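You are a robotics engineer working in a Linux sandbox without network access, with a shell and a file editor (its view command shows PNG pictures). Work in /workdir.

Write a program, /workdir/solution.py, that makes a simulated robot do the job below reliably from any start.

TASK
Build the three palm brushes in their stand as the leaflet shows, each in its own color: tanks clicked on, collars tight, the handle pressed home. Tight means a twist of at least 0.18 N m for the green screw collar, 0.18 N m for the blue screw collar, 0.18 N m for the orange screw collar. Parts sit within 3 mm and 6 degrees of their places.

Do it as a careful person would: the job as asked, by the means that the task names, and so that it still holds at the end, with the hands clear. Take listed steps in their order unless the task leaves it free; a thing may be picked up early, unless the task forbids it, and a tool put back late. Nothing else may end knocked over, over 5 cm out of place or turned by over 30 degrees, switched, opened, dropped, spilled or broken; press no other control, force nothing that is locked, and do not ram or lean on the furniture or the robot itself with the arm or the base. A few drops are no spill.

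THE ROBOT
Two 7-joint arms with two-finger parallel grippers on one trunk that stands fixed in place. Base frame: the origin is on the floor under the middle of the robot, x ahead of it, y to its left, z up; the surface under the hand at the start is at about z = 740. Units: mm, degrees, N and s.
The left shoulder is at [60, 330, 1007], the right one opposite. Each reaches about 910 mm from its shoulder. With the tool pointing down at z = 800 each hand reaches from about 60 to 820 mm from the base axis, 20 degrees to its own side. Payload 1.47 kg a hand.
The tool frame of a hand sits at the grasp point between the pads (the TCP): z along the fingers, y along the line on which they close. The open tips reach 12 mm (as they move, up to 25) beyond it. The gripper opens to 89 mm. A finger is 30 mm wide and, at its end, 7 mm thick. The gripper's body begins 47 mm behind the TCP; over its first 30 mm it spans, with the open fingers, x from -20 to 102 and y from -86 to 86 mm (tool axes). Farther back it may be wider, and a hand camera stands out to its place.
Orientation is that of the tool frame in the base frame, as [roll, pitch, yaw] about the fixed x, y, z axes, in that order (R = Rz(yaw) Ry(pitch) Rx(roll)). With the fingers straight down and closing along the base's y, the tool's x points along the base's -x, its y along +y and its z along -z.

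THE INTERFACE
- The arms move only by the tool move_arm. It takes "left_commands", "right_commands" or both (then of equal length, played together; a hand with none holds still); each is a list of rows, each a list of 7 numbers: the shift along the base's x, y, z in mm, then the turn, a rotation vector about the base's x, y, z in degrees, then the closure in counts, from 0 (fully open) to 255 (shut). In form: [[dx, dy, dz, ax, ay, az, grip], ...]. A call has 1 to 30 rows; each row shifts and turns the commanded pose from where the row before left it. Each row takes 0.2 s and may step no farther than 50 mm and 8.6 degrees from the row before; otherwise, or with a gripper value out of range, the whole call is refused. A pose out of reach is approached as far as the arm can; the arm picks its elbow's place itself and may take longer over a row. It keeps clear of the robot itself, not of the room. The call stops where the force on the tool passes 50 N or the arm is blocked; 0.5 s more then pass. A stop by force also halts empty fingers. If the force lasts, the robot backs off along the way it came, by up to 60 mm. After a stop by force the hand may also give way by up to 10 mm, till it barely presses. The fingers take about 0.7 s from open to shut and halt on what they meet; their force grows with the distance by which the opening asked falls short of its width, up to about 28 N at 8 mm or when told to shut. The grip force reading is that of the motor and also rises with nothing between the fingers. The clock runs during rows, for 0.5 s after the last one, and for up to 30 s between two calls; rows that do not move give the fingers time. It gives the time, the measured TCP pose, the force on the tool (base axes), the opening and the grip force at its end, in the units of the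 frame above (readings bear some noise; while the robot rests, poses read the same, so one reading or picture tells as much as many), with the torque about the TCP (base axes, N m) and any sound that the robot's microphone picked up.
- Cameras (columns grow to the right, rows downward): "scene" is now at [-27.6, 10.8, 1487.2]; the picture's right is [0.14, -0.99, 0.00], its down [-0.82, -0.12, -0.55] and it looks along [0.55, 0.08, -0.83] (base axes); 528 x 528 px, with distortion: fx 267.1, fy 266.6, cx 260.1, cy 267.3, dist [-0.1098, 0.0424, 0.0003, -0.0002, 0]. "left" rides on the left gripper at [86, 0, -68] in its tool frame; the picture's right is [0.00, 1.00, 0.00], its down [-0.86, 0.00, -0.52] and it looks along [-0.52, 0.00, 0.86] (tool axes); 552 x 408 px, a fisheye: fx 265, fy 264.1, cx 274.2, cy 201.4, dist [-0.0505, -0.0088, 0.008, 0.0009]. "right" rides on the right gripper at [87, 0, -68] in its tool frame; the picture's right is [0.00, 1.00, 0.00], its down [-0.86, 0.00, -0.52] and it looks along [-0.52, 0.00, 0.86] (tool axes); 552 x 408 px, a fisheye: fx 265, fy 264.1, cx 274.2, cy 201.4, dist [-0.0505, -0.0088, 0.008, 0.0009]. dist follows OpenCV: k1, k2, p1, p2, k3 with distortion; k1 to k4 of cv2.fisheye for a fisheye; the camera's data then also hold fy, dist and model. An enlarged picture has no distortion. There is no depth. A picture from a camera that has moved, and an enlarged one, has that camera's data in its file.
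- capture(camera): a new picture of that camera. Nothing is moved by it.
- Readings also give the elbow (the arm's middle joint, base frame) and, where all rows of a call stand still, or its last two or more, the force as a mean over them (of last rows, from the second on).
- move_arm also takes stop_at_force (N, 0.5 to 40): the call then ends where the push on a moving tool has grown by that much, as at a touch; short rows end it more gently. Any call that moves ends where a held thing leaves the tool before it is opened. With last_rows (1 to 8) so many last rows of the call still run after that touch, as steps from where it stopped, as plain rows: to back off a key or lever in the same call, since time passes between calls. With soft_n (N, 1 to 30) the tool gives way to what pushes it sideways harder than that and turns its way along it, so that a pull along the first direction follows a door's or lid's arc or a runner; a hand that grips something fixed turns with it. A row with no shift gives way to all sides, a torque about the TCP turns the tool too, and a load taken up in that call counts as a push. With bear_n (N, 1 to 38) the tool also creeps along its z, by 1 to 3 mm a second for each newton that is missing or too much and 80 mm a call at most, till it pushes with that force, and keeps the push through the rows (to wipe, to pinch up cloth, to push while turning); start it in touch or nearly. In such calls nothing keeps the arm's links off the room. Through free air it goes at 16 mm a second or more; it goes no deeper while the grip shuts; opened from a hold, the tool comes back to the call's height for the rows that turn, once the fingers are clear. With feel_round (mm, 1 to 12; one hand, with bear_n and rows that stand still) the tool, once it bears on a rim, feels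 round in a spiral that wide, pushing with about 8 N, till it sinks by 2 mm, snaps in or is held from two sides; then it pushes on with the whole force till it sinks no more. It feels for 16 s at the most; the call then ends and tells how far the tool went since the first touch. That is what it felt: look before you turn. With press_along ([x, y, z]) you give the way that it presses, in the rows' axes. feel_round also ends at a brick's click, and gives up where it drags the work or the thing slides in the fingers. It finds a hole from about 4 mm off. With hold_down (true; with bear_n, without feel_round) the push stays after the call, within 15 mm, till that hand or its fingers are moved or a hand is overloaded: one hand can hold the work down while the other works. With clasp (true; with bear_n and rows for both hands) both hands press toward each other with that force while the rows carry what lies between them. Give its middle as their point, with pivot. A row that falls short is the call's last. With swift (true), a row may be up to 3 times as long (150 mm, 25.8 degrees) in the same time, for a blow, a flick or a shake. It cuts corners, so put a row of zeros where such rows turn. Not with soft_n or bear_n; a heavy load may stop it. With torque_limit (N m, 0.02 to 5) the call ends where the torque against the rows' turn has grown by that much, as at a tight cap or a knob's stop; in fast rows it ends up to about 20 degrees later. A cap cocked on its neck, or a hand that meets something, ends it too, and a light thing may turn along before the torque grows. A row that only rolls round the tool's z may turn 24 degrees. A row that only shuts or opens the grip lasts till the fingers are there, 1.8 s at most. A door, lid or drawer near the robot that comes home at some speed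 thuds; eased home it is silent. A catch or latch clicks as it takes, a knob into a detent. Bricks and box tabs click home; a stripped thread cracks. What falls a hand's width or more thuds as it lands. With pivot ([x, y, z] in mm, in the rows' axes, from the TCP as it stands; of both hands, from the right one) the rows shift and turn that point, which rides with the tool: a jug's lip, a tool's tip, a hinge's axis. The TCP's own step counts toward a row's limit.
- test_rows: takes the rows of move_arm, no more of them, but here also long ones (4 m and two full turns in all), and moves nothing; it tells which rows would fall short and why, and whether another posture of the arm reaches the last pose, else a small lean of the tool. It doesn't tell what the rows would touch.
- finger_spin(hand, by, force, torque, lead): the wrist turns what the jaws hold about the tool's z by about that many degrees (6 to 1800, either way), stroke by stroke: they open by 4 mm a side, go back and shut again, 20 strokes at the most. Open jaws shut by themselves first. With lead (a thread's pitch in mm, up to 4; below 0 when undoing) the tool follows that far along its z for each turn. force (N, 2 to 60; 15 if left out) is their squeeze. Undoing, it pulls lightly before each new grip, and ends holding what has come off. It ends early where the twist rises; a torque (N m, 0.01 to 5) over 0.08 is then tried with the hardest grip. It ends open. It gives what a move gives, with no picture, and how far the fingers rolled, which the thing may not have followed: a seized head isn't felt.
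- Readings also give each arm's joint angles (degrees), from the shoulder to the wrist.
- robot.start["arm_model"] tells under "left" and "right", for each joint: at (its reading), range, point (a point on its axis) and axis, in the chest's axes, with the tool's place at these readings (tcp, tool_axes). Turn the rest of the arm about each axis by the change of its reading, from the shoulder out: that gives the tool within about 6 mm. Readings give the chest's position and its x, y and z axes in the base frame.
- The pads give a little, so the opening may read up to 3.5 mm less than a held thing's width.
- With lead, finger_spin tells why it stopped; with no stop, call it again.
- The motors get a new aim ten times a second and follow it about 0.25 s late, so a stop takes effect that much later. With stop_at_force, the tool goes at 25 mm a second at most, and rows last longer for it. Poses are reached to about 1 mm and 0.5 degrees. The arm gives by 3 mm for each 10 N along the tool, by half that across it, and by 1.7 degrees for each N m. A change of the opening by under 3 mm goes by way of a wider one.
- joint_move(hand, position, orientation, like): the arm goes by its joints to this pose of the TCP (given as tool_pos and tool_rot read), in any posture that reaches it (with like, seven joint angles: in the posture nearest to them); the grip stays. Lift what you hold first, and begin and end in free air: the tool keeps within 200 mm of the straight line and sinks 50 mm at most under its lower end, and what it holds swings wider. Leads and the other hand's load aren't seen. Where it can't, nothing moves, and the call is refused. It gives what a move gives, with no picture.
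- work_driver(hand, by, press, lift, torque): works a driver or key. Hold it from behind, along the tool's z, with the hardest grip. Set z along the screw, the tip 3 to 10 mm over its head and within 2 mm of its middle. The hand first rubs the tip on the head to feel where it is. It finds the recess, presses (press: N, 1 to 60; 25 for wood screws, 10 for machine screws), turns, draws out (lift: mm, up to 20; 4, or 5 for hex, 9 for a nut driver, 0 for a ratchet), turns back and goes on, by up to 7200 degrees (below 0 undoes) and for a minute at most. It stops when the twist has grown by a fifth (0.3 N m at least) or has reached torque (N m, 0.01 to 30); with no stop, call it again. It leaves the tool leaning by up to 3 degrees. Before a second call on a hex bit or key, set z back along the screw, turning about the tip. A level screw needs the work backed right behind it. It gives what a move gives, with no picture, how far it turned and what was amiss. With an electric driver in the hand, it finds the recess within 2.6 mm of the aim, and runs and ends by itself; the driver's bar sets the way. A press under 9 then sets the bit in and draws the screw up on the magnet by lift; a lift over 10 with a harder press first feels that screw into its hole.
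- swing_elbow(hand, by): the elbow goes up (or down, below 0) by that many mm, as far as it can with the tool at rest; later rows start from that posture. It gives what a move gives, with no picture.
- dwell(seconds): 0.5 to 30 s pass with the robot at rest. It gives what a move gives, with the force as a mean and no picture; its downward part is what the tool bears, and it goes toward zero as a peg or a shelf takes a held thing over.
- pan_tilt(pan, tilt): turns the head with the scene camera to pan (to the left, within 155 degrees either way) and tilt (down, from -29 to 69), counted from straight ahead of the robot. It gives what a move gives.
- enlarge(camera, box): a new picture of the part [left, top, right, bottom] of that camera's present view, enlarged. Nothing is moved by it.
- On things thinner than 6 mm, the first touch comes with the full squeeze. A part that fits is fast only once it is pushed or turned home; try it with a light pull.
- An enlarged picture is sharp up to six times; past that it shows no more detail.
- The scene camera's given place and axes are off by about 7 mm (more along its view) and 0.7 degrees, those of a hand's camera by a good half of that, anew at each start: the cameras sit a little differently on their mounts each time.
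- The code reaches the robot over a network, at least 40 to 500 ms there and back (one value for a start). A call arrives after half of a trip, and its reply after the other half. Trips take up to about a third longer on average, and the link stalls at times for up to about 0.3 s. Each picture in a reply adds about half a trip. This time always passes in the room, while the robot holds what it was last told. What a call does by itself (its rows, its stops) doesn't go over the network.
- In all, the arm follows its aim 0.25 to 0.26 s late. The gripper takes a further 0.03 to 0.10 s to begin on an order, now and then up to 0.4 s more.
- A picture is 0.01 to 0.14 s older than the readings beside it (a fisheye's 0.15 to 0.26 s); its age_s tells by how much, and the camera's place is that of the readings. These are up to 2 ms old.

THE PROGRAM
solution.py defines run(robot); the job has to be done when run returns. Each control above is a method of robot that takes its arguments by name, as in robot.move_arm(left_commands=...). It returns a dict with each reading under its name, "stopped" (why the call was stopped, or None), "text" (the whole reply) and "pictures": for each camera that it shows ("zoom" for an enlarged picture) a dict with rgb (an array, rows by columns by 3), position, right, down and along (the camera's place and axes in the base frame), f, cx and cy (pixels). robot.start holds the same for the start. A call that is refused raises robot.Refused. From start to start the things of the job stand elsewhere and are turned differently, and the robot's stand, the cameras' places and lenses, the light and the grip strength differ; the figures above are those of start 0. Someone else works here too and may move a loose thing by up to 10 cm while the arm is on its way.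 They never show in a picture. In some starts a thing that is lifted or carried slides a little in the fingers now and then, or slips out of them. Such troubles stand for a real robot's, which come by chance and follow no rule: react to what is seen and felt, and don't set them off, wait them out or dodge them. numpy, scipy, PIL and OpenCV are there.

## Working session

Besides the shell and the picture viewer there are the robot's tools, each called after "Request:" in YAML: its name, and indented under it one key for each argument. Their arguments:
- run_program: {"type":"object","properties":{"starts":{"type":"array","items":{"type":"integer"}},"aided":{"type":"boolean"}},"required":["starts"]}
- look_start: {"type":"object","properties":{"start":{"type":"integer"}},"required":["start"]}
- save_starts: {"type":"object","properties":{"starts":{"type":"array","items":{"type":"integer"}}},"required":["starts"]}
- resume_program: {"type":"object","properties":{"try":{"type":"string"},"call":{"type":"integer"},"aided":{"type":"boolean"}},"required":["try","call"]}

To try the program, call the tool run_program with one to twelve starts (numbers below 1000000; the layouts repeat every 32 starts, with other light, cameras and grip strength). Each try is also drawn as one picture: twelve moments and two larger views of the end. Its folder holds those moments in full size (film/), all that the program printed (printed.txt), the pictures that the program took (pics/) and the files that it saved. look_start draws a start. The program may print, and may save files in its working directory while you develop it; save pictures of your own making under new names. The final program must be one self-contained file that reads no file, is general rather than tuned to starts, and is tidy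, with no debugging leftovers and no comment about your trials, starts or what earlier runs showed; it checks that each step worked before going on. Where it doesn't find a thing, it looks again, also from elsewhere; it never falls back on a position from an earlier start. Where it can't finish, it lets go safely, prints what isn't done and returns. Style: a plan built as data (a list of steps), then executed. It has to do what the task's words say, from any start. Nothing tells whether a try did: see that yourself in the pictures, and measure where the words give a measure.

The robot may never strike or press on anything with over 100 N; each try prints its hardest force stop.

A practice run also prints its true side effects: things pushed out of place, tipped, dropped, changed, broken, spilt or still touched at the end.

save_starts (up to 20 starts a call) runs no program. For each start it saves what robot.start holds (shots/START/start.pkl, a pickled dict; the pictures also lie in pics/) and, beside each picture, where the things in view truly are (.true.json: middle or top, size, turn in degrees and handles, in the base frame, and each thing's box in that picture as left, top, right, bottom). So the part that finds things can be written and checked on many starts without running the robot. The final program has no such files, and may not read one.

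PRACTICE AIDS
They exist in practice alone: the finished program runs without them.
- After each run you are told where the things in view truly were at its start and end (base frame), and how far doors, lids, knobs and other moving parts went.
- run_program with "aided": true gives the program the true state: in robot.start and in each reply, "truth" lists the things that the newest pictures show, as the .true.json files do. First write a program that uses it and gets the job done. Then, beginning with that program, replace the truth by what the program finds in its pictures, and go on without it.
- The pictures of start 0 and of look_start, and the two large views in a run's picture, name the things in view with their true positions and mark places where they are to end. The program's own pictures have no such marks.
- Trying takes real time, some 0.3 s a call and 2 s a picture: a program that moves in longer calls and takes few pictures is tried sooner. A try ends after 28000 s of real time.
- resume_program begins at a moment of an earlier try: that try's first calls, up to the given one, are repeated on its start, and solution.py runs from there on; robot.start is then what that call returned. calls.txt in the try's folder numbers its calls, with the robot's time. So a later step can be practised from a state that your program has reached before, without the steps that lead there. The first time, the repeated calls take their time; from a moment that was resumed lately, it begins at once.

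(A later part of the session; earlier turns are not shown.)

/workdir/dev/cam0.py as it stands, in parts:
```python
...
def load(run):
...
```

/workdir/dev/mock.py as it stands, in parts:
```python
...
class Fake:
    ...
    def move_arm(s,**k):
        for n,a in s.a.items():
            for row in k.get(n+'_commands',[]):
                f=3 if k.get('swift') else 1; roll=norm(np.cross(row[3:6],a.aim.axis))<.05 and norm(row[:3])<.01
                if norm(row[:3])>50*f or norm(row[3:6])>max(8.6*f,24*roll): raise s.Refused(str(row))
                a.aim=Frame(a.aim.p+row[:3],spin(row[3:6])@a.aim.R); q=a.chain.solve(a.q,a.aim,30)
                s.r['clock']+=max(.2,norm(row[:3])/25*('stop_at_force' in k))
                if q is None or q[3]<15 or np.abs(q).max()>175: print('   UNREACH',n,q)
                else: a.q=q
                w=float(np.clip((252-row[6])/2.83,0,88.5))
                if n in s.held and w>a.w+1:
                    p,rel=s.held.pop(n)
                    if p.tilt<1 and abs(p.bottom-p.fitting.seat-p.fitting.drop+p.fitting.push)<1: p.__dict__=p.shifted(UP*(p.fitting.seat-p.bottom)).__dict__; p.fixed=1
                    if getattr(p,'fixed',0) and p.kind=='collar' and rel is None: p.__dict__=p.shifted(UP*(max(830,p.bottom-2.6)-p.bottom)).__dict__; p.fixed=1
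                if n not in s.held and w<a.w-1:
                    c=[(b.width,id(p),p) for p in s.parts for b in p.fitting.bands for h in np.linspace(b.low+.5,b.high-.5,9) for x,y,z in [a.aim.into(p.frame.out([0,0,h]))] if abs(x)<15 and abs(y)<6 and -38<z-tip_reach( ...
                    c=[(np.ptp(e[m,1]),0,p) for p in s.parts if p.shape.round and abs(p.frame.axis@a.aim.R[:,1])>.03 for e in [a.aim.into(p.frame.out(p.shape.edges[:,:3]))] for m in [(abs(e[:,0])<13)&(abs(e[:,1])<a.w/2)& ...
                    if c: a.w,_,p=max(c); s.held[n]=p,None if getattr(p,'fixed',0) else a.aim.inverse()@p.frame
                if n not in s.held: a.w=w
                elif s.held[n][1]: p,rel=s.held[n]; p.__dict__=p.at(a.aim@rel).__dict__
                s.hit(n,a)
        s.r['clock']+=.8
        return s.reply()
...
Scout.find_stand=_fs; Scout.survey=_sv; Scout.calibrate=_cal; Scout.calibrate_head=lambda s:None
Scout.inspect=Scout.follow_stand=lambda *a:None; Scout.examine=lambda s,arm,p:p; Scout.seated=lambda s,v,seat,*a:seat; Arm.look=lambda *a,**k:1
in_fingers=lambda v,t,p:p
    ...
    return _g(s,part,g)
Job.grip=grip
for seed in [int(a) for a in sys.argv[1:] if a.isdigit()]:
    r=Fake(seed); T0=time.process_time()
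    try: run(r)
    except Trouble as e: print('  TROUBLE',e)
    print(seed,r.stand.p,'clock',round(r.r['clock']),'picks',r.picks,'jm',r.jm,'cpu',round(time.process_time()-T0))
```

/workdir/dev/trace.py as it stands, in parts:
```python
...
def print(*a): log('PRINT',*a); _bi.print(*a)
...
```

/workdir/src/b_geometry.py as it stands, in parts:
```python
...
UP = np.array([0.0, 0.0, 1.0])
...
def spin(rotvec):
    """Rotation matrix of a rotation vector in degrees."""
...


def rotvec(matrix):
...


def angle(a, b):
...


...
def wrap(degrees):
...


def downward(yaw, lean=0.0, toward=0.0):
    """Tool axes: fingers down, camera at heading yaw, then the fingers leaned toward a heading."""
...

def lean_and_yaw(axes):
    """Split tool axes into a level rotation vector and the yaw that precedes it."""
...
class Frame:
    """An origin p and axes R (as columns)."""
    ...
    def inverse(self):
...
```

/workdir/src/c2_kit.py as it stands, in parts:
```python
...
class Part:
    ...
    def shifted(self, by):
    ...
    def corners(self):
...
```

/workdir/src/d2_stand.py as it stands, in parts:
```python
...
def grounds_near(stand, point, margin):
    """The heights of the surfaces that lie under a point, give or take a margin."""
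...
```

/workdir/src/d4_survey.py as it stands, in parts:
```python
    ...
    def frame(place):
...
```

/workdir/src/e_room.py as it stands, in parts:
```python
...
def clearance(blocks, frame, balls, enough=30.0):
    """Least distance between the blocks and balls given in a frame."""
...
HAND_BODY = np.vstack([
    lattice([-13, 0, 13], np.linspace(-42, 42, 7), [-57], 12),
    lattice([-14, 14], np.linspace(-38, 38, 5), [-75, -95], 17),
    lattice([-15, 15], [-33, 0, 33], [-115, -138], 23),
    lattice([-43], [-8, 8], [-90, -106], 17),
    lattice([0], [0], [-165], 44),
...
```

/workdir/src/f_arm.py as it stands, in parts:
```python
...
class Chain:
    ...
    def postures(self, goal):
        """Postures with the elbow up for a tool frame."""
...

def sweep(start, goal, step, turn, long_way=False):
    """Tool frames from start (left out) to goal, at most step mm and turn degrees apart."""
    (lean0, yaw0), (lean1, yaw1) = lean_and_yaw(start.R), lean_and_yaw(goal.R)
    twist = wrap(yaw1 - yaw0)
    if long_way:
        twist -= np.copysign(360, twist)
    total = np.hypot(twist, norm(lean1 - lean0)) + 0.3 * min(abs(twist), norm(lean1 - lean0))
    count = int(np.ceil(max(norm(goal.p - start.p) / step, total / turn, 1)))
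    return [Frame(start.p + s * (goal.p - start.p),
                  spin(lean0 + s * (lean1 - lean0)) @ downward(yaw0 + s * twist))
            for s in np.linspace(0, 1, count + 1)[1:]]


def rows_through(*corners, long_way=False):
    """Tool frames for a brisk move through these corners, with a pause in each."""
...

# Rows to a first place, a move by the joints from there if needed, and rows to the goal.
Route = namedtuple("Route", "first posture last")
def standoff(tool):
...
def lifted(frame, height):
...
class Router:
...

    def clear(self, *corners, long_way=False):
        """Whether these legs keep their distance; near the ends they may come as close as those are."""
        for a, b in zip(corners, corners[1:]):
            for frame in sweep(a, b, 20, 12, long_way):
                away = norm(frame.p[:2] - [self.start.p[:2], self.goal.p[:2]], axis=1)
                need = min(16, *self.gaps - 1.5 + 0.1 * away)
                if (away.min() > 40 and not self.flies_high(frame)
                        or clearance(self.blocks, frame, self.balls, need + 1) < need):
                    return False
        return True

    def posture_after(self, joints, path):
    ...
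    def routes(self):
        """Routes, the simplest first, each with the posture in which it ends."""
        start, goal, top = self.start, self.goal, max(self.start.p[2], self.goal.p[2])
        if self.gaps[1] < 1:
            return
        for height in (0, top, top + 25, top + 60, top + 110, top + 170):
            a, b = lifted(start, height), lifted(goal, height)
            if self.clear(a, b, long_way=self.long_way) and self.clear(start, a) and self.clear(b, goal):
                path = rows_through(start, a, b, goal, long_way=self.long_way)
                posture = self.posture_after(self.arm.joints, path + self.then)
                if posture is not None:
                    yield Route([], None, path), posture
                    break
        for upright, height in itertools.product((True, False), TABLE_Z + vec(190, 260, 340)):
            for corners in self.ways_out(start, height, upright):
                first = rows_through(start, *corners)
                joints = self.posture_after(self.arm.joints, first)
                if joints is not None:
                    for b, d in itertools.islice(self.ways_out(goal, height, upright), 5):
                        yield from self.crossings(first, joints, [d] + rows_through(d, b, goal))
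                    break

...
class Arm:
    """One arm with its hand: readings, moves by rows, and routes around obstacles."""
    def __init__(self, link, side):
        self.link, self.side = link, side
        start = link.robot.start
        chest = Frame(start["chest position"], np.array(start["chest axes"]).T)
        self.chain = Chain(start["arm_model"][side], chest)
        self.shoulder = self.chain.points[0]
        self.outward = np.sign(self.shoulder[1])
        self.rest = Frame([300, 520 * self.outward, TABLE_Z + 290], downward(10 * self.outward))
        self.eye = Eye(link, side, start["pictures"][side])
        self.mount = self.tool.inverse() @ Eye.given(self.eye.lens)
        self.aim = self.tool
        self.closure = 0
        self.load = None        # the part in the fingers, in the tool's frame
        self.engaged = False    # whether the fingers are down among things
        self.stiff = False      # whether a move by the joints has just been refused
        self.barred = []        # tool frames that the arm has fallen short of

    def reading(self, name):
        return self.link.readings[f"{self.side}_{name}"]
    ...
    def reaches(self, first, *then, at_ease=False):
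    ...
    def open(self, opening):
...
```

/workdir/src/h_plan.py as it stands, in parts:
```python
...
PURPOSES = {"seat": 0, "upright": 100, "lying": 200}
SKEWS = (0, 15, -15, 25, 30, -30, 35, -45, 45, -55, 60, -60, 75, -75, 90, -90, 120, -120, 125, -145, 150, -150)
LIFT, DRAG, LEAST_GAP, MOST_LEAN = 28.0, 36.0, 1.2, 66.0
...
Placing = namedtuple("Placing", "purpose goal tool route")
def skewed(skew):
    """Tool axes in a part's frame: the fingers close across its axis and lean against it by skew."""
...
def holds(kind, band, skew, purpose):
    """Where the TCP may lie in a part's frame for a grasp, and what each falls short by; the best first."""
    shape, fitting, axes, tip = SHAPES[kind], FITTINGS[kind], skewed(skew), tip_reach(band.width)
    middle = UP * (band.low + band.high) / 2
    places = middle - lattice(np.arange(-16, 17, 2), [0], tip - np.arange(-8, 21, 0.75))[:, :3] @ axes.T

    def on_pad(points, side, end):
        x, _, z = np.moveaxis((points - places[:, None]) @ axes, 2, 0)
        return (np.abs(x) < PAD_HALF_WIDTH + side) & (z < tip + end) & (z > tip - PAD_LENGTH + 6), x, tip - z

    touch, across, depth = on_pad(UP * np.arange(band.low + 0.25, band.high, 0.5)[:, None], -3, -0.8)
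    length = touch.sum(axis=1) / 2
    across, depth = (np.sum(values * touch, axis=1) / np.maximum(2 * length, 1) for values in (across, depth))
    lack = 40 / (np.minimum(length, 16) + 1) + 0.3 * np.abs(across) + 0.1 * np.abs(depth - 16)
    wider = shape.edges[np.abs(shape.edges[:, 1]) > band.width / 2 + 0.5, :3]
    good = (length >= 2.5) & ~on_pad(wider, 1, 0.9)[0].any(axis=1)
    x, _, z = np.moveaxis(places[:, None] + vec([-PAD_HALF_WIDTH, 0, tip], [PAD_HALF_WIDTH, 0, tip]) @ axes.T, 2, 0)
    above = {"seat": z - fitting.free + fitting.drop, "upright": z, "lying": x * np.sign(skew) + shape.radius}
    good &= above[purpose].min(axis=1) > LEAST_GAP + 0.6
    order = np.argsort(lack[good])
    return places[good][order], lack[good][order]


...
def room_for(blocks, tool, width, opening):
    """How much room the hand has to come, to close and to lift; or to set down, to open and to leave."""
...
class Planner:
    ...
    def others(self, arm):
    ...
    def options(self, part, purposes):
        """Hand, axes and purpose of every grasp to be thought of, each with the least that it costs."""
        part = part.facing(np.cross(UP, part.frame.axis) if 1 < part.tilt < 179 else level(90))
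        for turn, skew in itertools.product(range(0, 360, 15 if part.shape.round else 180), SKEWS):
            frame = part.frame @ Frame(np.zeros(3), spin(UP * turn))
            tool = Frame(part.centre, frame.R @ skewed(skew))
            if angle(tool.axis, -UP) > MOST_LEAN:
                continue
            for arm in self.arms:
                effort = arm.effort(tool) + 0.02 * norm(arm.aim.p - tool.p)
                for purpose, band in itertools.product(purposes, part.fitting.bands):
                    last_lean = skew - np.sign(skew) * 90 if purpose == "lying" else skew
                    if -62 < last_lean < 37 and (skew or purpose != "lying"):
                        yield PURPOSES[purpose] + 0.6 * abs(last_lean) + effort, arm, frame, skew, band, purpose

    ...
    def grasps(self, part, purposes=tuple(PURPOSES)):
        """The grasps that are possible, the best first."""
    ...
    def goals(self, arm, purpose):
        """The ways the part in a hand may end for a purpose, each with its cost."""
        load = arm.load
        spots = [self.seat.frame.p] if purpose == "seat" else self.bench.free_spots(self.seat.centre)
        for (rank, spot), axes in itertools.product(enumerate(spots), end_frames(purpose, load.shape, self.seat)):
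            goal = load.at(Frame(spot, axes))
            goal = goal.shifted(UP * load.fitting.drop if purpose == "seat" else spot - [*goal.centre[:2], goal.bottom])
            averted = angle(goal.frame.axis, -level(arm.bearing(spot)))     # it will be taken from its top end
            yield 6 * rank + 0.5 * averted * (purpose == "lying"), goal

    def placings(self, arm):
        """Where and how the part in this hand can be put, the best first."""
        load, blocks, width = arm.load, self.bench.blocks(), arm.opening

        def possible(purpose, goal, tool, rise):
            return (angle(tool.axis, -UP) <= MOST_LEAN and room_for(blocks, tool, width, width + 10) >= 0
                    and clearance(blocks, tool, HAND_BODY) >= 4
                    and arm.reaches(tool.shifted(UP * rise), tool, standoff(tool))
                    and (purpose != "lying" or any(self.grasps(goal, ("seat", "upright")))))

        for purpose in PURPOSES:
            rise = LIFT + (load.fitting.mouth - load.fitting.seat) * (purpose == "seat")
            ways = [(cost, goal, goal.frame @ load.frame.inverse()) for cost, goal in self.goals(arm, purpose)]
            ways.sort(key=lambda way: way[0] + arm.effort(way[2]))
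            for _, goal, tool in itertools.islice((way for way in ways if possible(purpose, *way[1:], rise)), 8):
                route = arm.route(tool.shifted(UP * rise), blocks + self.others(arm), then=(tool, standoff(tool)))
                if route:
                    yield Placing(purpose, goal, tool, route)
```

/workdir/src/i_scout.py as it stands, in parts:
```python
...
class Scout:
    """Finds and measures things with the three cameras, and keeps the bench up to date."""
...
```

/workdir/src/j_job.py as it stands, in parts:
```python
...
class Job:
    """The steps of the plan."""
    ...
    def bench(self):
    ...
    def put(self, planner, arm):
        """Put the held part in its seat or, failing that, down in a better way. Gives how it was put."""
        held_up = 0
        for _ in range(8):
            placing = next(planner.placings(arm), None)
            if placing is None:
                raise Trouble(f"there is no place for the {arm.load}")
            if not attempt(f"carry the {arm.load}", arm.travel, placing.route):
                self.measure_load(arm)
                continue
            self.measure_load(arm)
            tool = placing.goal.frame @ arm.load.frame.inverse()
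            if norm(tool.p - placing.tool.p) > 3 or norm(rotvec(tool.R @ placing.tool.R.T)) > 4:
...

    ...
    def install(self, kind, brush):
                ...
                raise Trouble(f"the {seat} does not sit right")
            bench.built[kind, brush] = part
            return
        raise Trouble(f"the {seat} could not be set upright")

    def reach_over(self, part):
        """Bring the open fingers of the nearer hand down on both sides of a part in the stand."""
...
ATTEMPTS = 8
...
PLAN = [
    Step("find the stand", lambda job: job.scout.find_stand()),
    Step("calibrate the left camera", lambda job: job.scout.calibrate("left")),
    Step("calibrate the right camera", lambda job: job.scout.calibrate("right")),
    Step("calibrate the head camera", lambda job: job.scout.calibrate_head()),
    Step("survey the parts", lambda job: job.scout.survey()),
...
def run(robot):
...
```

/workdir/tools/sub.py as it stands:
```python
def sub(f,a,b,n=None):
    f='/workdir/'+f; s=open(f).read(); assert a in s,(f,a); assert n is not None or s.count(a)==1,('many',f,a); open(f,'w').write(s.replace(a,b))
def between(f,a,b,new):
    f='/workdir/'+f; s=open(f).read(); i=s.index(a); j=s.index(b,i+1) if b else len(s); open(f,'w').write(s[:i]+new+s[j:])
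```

```bash
cd /workdir && cat > dev/t.py <<'EOF'
import sys; seeds=[int(a) for a in sys.argv[1:]]; sys.argv=sys.argv[:1]+['-v']
exec(open('/workdir/dev/mock.py').read())
_r=Arm.route
def route(s,goal,blocks,opening=None,then=()):
    r=_r(s,goal,blocks,opening,then)
    if s.load: print('   route',s.side,goal.p,goal.axis,'yaw',round(lean_and_yaw(goal.R)[1]),bool(r),'from',s.joints,list(s.chain.postures(goal))[:2])
    return r
Arm.route=route
PLAN[:]=PLAN[:1]+PLAN[-3:-2]; ATTEMPTS=1
for seed in seeds:
    r=Fake(seed); r.parts=r.parts[:1]; T0=0; run(r)
EOF
python3 dev/t.py 18 | head -12
```

```text
  9 wood handle tilt 3 right lean 15 skew 15 cost 30 cpu 1
   route right [661.   55.  934.9] [-0.   0.3 -1. ] yaw -90 True from [-13.5  25.2  23.   93.1 -10.   79.1  12.4] [array([ 26.1,  48.8,   5. ,  53.3,   9.9,  70.8, 116.5]), array([ 26.1,  48.9,   5. ,  53.3,   9.9,  70.8, 116.5])]
All three brushes are built and the handle is home.
```

```bash
cd /workdir && cat > dev/t.py <<'EOF'
import sys; seeds=[int(a) for a in sys.argv[1:]]; sys.argv=sys.argv[:1]+['-v']
exec(open('/workdir/dev/mock.py').read())
_r=Arm.route
def route(s,goal,blocks,opening=None,then=()):
    r=_r(s,goal,blocks,opening,then)
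    if s.load and s.load.kind=='handle': print('   route',s.side,goal.p,goal.axis,'yaw',round(lean_and_yaw(goal.R)[1]),bool(r),'from',s.joints,list(s.chain.postures(goal))[:1])
    return r
Arm.route=route
ATTEMPTS=1
for seed in seeds:
    r=Fake(seed); T0=0; run(r)
EOF
python3 dev/t.py 18 | grep -A6 handle | head -12 &  timeout 100 python3 -u dev/mock.py -v -hard 23 > tmp/mk1.txt 2>&1; wait; head -16 tmp/mk1.txt
```

```text
  820 wood handle tilt 3 right lean 15 skew 15 cost 30 cpu 43
   route right [661.   55.  934.9] [ 0.   0.3 -1. ] yaw -90 False from [12.  23.7 -7.9 93.3  1.8 78.3  4. ] [array([ 26.1,  48.8,   5. ,  53.3,   9.9,  70.8, 116.5])]
   route right [ 663.  -159.7  910.9] [-0.  -0.3 -1. ] yaw 90 True from [12.  23.7 -7.9 93.3  1.8 78.3  4. ] [array([ 17.5,  38.6,   5. ,  71.6, -17.6,  76.2, -63.2])]
  840 wood handle tilt 0 right lean 15 skew 15 cost 34 cpu 44
   route right [661.   55.  934.9] [-0.   0.3 -1. ] yaw -90 False from [ 17.1  38.6   5.7  71.6 -18.   76.3 -63. ] [array([ 26.1,  48.8,   5. ,  53.3,   9.9,  70.8, 116.5])]
   route right [ 663.  -159.7  910.9] [ 0.  -0.3 -1. ] yaw 90 True from [ 17.1  38.6   5.7  71.6 -18.   76.3 -63. ] [array([ 17.5,  38.6,   5. ,  71.6, -17.6,  76.2, -63.2])]
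  858 wood handle tilt 0 right lean 15 skew 15 cost 34 cpu 46
   route right [661.   55.  934.9] [-0.   0.3 -1. ] yaw -90 False from [ 17.1  38.6   5.7  71.6 -18.   76.3 -63. ] [array([ 26.1,  48.8,   5. ,  53.3,   9.9,  70.8, 116.5])]
   route right [ 663.  -159.7  910.9] [ 0.  -0.3 -1. ] yaw 90 True from [ 17.1  38.6   5.7  71.6 -18.   76.3 -63. ] [array([ 17.5,  38.6,   5. ,  71.6, -17.6,  76.2, -63.2])]
  876 wood handle tilt 0 right lean 15 skew 15 cost 34 cpu 47
   route right [661.   55.  934.9] [-0.   0.3 -1. ] yaw -90 False from [ 17.1  38.6   5.7  71.6 -18.   76.3 -63. ] [array([ 26.1,  48.8,   5. ,  53.3,   9.9,  70.8, 116.5])]
   route right [ 663.  -159.7  910.9] [ 0.  -0.3 -1. ] yaw 90 True from [ 17.1  38.6   5.7  71.6 -18.   76.3 -63. ] [array([ 17.5,  38.6,   5. ,  71.6, -17.6,  76.2, -63.2])]
  59 green head tilt 25 right lean 25 skew 0 cost 23 cpu 2
  85 blue head tilt 0 left lean 0 skew 0 cost 15 cpu 2
  106 orange head tilt 0 left lean 0 skew 0 cost 16 cpu 3
  132 red valve tilt 90 left lean 0 skew 90 cost 227 cpu 5
  159 red valve tilt 90 left lean 60 skew 30 cost 166 cpu 8
  187 red valve tilt 0 left lean 0 skew 0 cost 19 cpu 10
  208 red valve tilt 180 left lean 0 skew 180 cost 15 cpu 14
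  224 red valve tilt 180 left lean 0 skew 180 cost 14 cpu 17
  239 red valve tilt 180 left lean 0 skew 180 cost 14 cpu 20
  255 red valve tilt 180 left lean 0 skew 180 cost 14 cpu 23
  271 red valve tilt 180 left lean 0 skew 180 cost 14 cpu 26
  287 red valve tilt 180 left lean 0 skew 180 cost 14 cpu 30
  303 red valve tilt 180 left lean 0 skew 180 cost 14 cpu 33
put in the valve of the blue brush: the red valve could not be set upright
  321 red valve tilt 180 left lean 0 skew 180 cost 14 cpu 36
  337 red valve tilt 180 left lean 0 skew 180 cost 14 cpu 39
```

```bash
cd /workdir && python3 - <<'EOF'
exec(open('tools/sub.py').read())
sub('src/h_plan.py','''    good &= above[purpose].min(axis=1) > LEAST_GAP + 0.6
''','''    fall = np.maximum(LEAST_GAP + 0.6 - above[purpose].min(axis=1), 0)
    good, lack = good & (fall <= max(FALLS[purpose])), lack + 1.2 * fall
''')
sub('src/h_plan.py','''SKEWS = (''','''FALLS = {"seat": [0], "upright": [0], "lying": [0, 2.5, 5, 8]}  # how far above its place a part may be let go
SKEWS = (''')
sub('src/h_plan.py','''            yield 6 * rank + 0.5 * averted * (purpose == "lying"), goal
''','''            for fall in FALLS[purpose]:
                yield 6 * rank + 0.5 * averted * (purpose == "lying") + 3 * fall, goal.shifted(UP * fall), goal
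''')
sub('src/h_plan.py','''"""The ways the part in a hand may end for a purpose, each with its cost."""''','''"""The ways to put down the part in a hand for a purpose: the cost, how it is let go and how it ends."""''')
between('src/h_plan.py','    def placings(',None,'''    def placings(self, arm):
        """Where and how the part in this hand can be put, the best first."""
        load, blocks, width = arm.load, self.bench.blocks(), arm.opening

        def possible(purpose, rise):
            ways = [(cost, goal, end, goal.frame @ load.frame.inverse()) for cost, goal, end in self.goals(arm, purpose)]
            for _, goal, end, tool in sorted(ways, key=lambda way: way[0] + arm.effort(way[3])):
                if (angle(tool.axis, -UP) <= MOST_LEAN and room_for(blocks, tool, width, width + 10) >= 0
                        and clearance(blocks, tool, HAND_BODY) >= 4
                        and arm.reaches(tool.shifted(UP * rise), tool, standoff(tool))
                        and (purpose != "lying" or any(self.grasps(end, ("seat", "upright"))))):
                    yield goal, tool

        for purpose in PURPOSES if load.shape.round else ["seat"]:
            rise = LIFT + (load.fitting.mouth - load.fitting.seat) * (purpose == "seat")
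            for goal, tool in itertools.islice(possible(purpose, rise), 8):
                route = arm.route(tool.shifted(UP * rise), blocks + self.others(arm), then=(tool, standoff(tool)))
                if route:
                    yield Placing(purpose, goal, tool, route)
''')
# remember grasps that did not lead to the seat
sub('src/h_plan.py','''                effort = arm.effort(tool) + 0.02 * norm(arm.aim.p - tool.p)
''' if 0 else '''                effort = arm.effort(tool) + 0.02 * norm(arm.aim.p - tool.p)
''','''                tried = sum(kind == part.kind and angle(axis, UP @ skewed(skew)) < 12 for kind, axis in arm.in_vain)
                effort = arm.effort(tool) + 0.02 * norm(arm.aim.p - tool.p) + 70 * tried
''')
sub('src/f_arm.py','''        self.barred = []        # tool frames that the arm has fallen short of
''','''        self.barred = []        # tool frames that the arm has fallen short of
        self.in_vain = []       # holds, as kind and axis of the part, in which it found no way to the seat
''')
sub('src/j_job.py','''            if placing is None:
                raise''','''            if placing is None or placing.purpose != "seat" and not carried:
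                arm.in_vain.append((arm.load.kind, arm.load.frame.axis))
            if placing is None:
                raise''')
sub('src/j_job.py','''        for _ in range(8):
            placing =''','''        for carried in range(8):
            placing =''')
sub('src/j_job.py','''            bench.built[kind, brush] = part
            return
''','''            bench.built[kind, brush] = part
            for arm in self.arms:
                arm.in_vain.clear()
            return
''')
between('src/f_arm.py','        for height in (0, top,','        for upright, height in','''        for aside in (0, 70, -70):
            for height in (0, top, top + 25, top + 60, top + 110, top + 170):
                a, b = lifted(start, height), lifted(goal, height)
                between = bowed(a, b, aside, self.long_way)
                if self.clear(a, *between, b) and self.clear(start, a) and self.clear(b, goal):
                    path = rows_through(start, a) * (a.p[2] > start.p[2]) + [a, *between, b] + rows_through(b, goal)
                    posture = self.posture_after(self.arm.joints, path + self.then)
                    if posture is not None:
                        yield Route([], None, path), posture
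                        break
''')
EOF
grep -n "def rows_through" -B16 -A10 src/f_arm.py | head -5 >/dev/null
```

```text
(no output)
```

```bash
cd /workdir && python3 - <<'EOF'
exec(open('tools/sub.py').read())
between('src/f_arm.py','        for aside in (0, 70','        for upright, height in','''        for bow in (0, 50, -50):
            for height in (0, top, top + 25, top + 60, top + 110, top + 170):
                a, b, manner = lifted(start, height), lifted(goal, height), dict(long_way=self.long_way, bow=bow)
                if self.clear(a, b, **manner) and self.clear(start, a) and self.clear(b, goal):
                    path = rows_through(start, a, b, goal, **manner)
                    posture = self.posture_after(self.arm.joints, path + self.then)
                    if posture is not None:
                        yield Route([], None, path), posture
                        break
''')
between('src/f_arm.py','def sweep(','# Rows to a first place','''def sweep(start, goal, step, turn, long_way=False, bow=0.0):
    """Tool frames from start (left out) to goal, at most step mm and turn degrees apart. It may bow to the left."""
    (lean0, yaw0), (lean1, yaw1) = lean_and_yaw(start.R), lean_and_yaw(goal.R)
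    way, twist = goal.p - start.p, wrap(yaw1 - yaw0)
    if long_way:
        twist -= np.copysign(360, twist)
    total = np.hypot(twist, norm(lean1 - lean0)) + 0.3 * min(abs(twist), norm(lean1 - lean0))
    count = int(np.ceil(max(norm(way) / step, total / turn, 1)))
    aside = bow * np.cross(UP, way) / max(norm(way), 200)
    return [Frame(start.p + s * way + 4 * s * (1 - s) * aside,
                  spin(lean0 + s * (lean1 - lean0)) @ downward(yaw0 + s * twist))
            for s in np.linspace(0, 1, count + 1)[1:]]


def rows_through(*corners, long_way=False, bow=0.0):
    """Tool frames for a brisk move through these corners, with a pause in each."""
    path = []
    for a, b in zip(corners, corners[1:]):
        turns = norm(rotvec(b.R @ a.R.T)) > 0.01
        if turns or norm(b.p - a.p) > 0.01:
            path += sweep(a, b, 50, 18, long_way and turns, bow) + [b]
    return path[:-1] or [corners[-1]]


''')
sub('src/f_arm.py','def clear(self, *corners, long_way=False):','def clear(self, *corners, **manner):')
sub('src/f_arm.py','sweep(a, b, 20, 12, long_way)','sweep(a, b, 20, 12, **manner)')
sub('dev/mock.py','''                    if p.tilt<1 and abs(p.bottom''','''                    if rel and p.shape.round and p.tilt>30: p.__dict__=p.shifted(UP*(max(grounds_near(s.stand,p.centre,0))-p.bottom)).__dict__
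                    if p.tilt<1 and abs(p.bottom''')
sub('dev/mock.py',"Scout.inspect=Scout.follow_stand=","Scout.search_round=Scout.inspect=Scout.follow_stand=")
sub('dev/mock.py',"Job.grip=grip\n","""Job.grip=grip
def drag(s,part,g):
    print('   DRAG',part,part.tilt); p=min(s.link.robot.parts,key=lambda p:norm(p.centre-part.centre)); p.__dict__=p.shifted(g.way).__dict__; s.bench.loose.remove(part)
Job.drag=drag
""")
EOF
cat > tools/mk.sh <<'EOF'
#!/bin/bash
cat /workdir/tmp/mk1.txt /workdir/tmp/mk2.txt | grep -v "^All three" | cut -c1-110 | awk '{k=substr($0,1,18); if(k!=p||$0~/clock/)print; p=k}'
EOF
chmod +x tools/mk.sh
(timeout 570 python3 -u dev/mock.py -hard 23 24 25 26 27 28 29 30 31 > tmp/mk1.txt 2>&1 &) ; timeout 570 python3 -u dev/mock.py 15 18 13 14 17 41 45 46 47 48 49 50 > tmp/mk2.txt 2>&1; tools/mk.sh
```

```text
   HIT right red valve -5.0
put in the valve of the orange brush: the fingers missed the red valve
   HIT right red valve -5.0
put in the valve of the orange brush: the fingers missed the red valve
   HIT right red valve -5.0
put in the valve of the orange brush: the fingers missed the red valve
   HIT right red valve -5.0
put in the valve of the orange brush: the fingers missed the red valve
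   HIT right red valve -5.0
put in the valve of the orange brush: the fingers missed the red valve
   HIT right red valve -5.0
put in the valve of the orange brush: the fingers missed the red valve
   HIT right red valve -5.0
put in the valve of the orange brush: the fingers missed the red valve
   HIT right red valve -5.0
put in the valve of the orange brush: the fingers missed the red valve
Not done: put in the valve of the orange brush; put in the tank of the orange brush; click on the orange tank;
23 [458.   46.2   0. ] clock 832 picks 28 jm 11 cpu 50
   HIT left red valve -2.4
put in the valve of the orange brush: the fingers missed the red valve
   HIT right red valve -2.4
put in the valve of the orange brush: the fingers missed the red valve
   HIT right red valve -2.4
put in the valve of the orange brush: the fingers missed the red valve
   HIT right red valve -2.4
put in the valve of the orange brush: the fingers missed the red valve
   HIT right red valve -2.4
put in the valve of the orange brush: the fingers missed the red valve
   HIT right red valve -2.4
put in the valve of the orange brush: the fingers missed the red valve
   HIT right red valve -2.4
put in the valve of the orange brush: the fingers missed the red valve
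   HIT right red valve -2.4
put in the valve of the orange brush: the fingers missed the red valve
Not done: put in the valve of the orange brush; put in the tank of the orange brush; click on the orange tank;
24 [508.   10.8   0. ] clock 793 picks 26 jm 9 cpu 82
   HIT right red valve -3.0
put in the valve of the blue brush: the fingers missed the red valve
   HIT right red valve -3.0
put in the valve of the blue brush: the fingers missed the red valve
   HIT right red valve -3.0
put in the valve of the blue brush: the fingers missed the red valve
   HIT right red valve -3.0
put in the valve of the blue brush: the fingers missed the red valve
   HIT right red valve -3.0
put in the valve of the blue brush: the fingers missed the red valve
   HIT right red valve -3.0
put in the valve of the blue brush: the fingers missed the red valve
   HIT right red valve -3.0
put in the valve of the blue brush: the fingers missed the red valve
   HIT right red valve -3.0
put in the valve of the blue brush: the fingers missed the red valve
   HIT right red valve -3.0
put in the valve of the orange brush: the fingers missed the red valve
   HIT right red valve -3.0
put in the valve of the orange brush: the fingers missed the red valve
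   HIT right red valve -3.0
put in the valve of the orange brush: the fingers missed the red valve
   HIT right red valve -3.0
put in the valve of the orange brush: the fingers missed the red valve
   HIT right red valve -3.0
put in the valve of the orange brush: the fingers missed the red valve
   HIT right red valve -3.0
put in the valve of the orange brush: the fingers missed the red valve
   HIT right red valve -3.0
put in the valve of the orange brush: the fingers missed the red valve
   HIT right red valve -3.0
put in the valve of the orange brush: the fingers missed the red valve
Not done: put in the valve of the blue brush; put in the valve of the orange brush; put in the tank of the blu
25 [558. -50.   0.] clock 693 picks 28 jm 7 cpu 57
   HIT left red valve -3.2
put in the valve of the orange brush: the fingers missed the red valve
   HIT left red valve -3.2
put in the valve of the orange brush: the fingers missed the red valve
   HIT left red valve -3.2
put in the valve of the orange brush: the fingers missed the red valve
   HIT left red valve -3.2
put in the valve of the orange brush: the fingers missed the red valve
   HIT left red valve -3.2
put in the valve of the orange brush: the fingers missed the red valve
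   HIT left red valve -3.2
put in the valve of the orange brush: the fingers missed the red valve
   HIT left red valve -3.2
put in the valve of the orange brush: the fingers missed the red valve
   HIT left red valve -3.2
put in the valve of the orange brush: the fingers missed the red valve
   UNREACH left [  14.7    6.2    3.3  159.3 -176.3   50.6  178.6]
put in the tank of the blue brush: there is no place for the blue tank
   UNREACH left [  14.3   13.4    3.   147.7 -176.8   46.1  178.1]
recover: there is no place for the blue tank
   UNREACH left [  14.3   13.4    3.   147.7 -176.8   46.1  178.1]
recover: there is no place for the blue tank
   UNREACH left [  14.3   13.4    3.   147.7 -176.8   46.1  178.1]
recover: there is no place for the blue tank
   UNREACH left [  14.3   13.4    3.   147.7 -176.8   46.1  178.1]
clear the hands: there is no place for the blue tank
Not done: put in the valve of the orange brush; put in the tank of the blue brush; put in the tank of the oran
26 [608.  -14.8   0. ] clock 527 picks 21 jm 13 cpu 86
27 [458.   -2.9   0. ] clock 965 picks 27 jm 17 cpu 77
put in the valve of the orange brush: the fingers missed the red valve
Not done: put in the valve of the orange brush; put in the tank of the orange brush; click on the orange tank;
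28 [558.   82.7   0. ] clock 918 picks 30 jm 20 cpu 84
   HIT right red valve -2.4
put in the valve of the orange brush: the fingers missed the red valve
   HIT right red valve -2.4
put in the valve of the orange brush: the fingers missed the red valve
   HIT right red valve -2.4
put in the valve of the orange brush: the fingers missed the red valve
   HIT right red valve -2.4
put in the valve of the orange brush: the fingers missed the red valve
   HIT right red valve -2.4
put in the valve of the orange brush: the fingers missed the red valve
   HIT right red valve -2.4
put in the valve of the orange brush: the fingers missed the red valve
   HIT right red valve -2.4
put in the valve of the orange brush: the fingers missed the red valve
   HIT right red valve -2.4
put in the valve of the orange brush: the fingers missed the red valve
Not done: put in the valve of the orange brush; put in the tank of the orange brush; click on the orange tank;
29 [608.   25.9   0. ] clock 816 picks 27 jm 16 cpu 60
put in the tank of the orange brush: there is no place for the orange tank
15 [608.   72.4   0. ] clock 937 picks 27 jm 8 cpu 94
18 [608.   57.6   0. ] clock 843 picks 24 jm 10 cpu 50
13 [608.   78.3   0. ] clock 898 picks 25 jm 14 cpu 37
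14 [458.    4.1   0. ] clock 848 picks 22 jm 13 cpu 52
put in the tank of the green brush: there is no place for the green tank
17 [558.  -25.9   0. ] clock 785 picks 21 jm 10 cpu 54
41 [558.   65.2   0. ] clock 808 picks 22 jm 8 cpu 41
45 [608.   29.3   0. ] clock 865 picks 24 jm 11 cpu 63
46 [558.  -38.4   0. ] clock 923 picks 26 jm 8 cpu 49
47 [458.   63.1   0. ] clock 855 picks 24 jm 11 cpu 34
48 [458.   39.4   0. ] clock 804 picks 22 jm 10 cpu 42
49 [458.  39.   0.] clock 748 picks 20 jm 8 cpu 39
```

```bash
cd /workdir && wc -l src/* && ls dev tools runs | head -100
```

```text
    55 src/a_head.py
    98 src/b_geometry.py
   121 src/c1_shapes.py
   130 src/c2_kit.py
   191 src/d1_camera.py
   132 src/d2_stand.py
   201 src/d3_fit.py
    76 src/d4_survey.py
    86 src/e_room.py
   423 src/f_arm.py
    93 src/g_bench.py
   214 src/h_plan.py
   233 src/i_scout.py
   407 src/j_job.py
  2460 total
dev:
base0.py
cal0.py
cam0.py
chaos.py
collect1.py
heldstat.py
hfit.py
hook.py
jm.py
lib.py
mock.py
old.py
prof0.py
seatstat.py
t.py
tight1.py
tight2.py
tight3.py
trace.py
ts.py

runs:
002_start0
003_start0
004_start0
005_start0
006_start0
007_start0
008_start0
009_start0
010_start0
011_start0
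012_start0
013_start0
014_start0
015_start11
015_start3
015_start8
016_start0
017_start0
018_start0
019_start0
019_start15
019_start4
020_start0
020_start15
020_start39
020_start4
021_start0
021_start11
021_start39
021_start8
022_start0
022_start10
022_start11
022_start13
022_start3
022_start5
023_start1
023_start2
023_start4
023_start6
023_start9

tools:
build.sh
calls.py
lg.sh
mk.sh
mont.py
show.py
sub.py
truth.py
```

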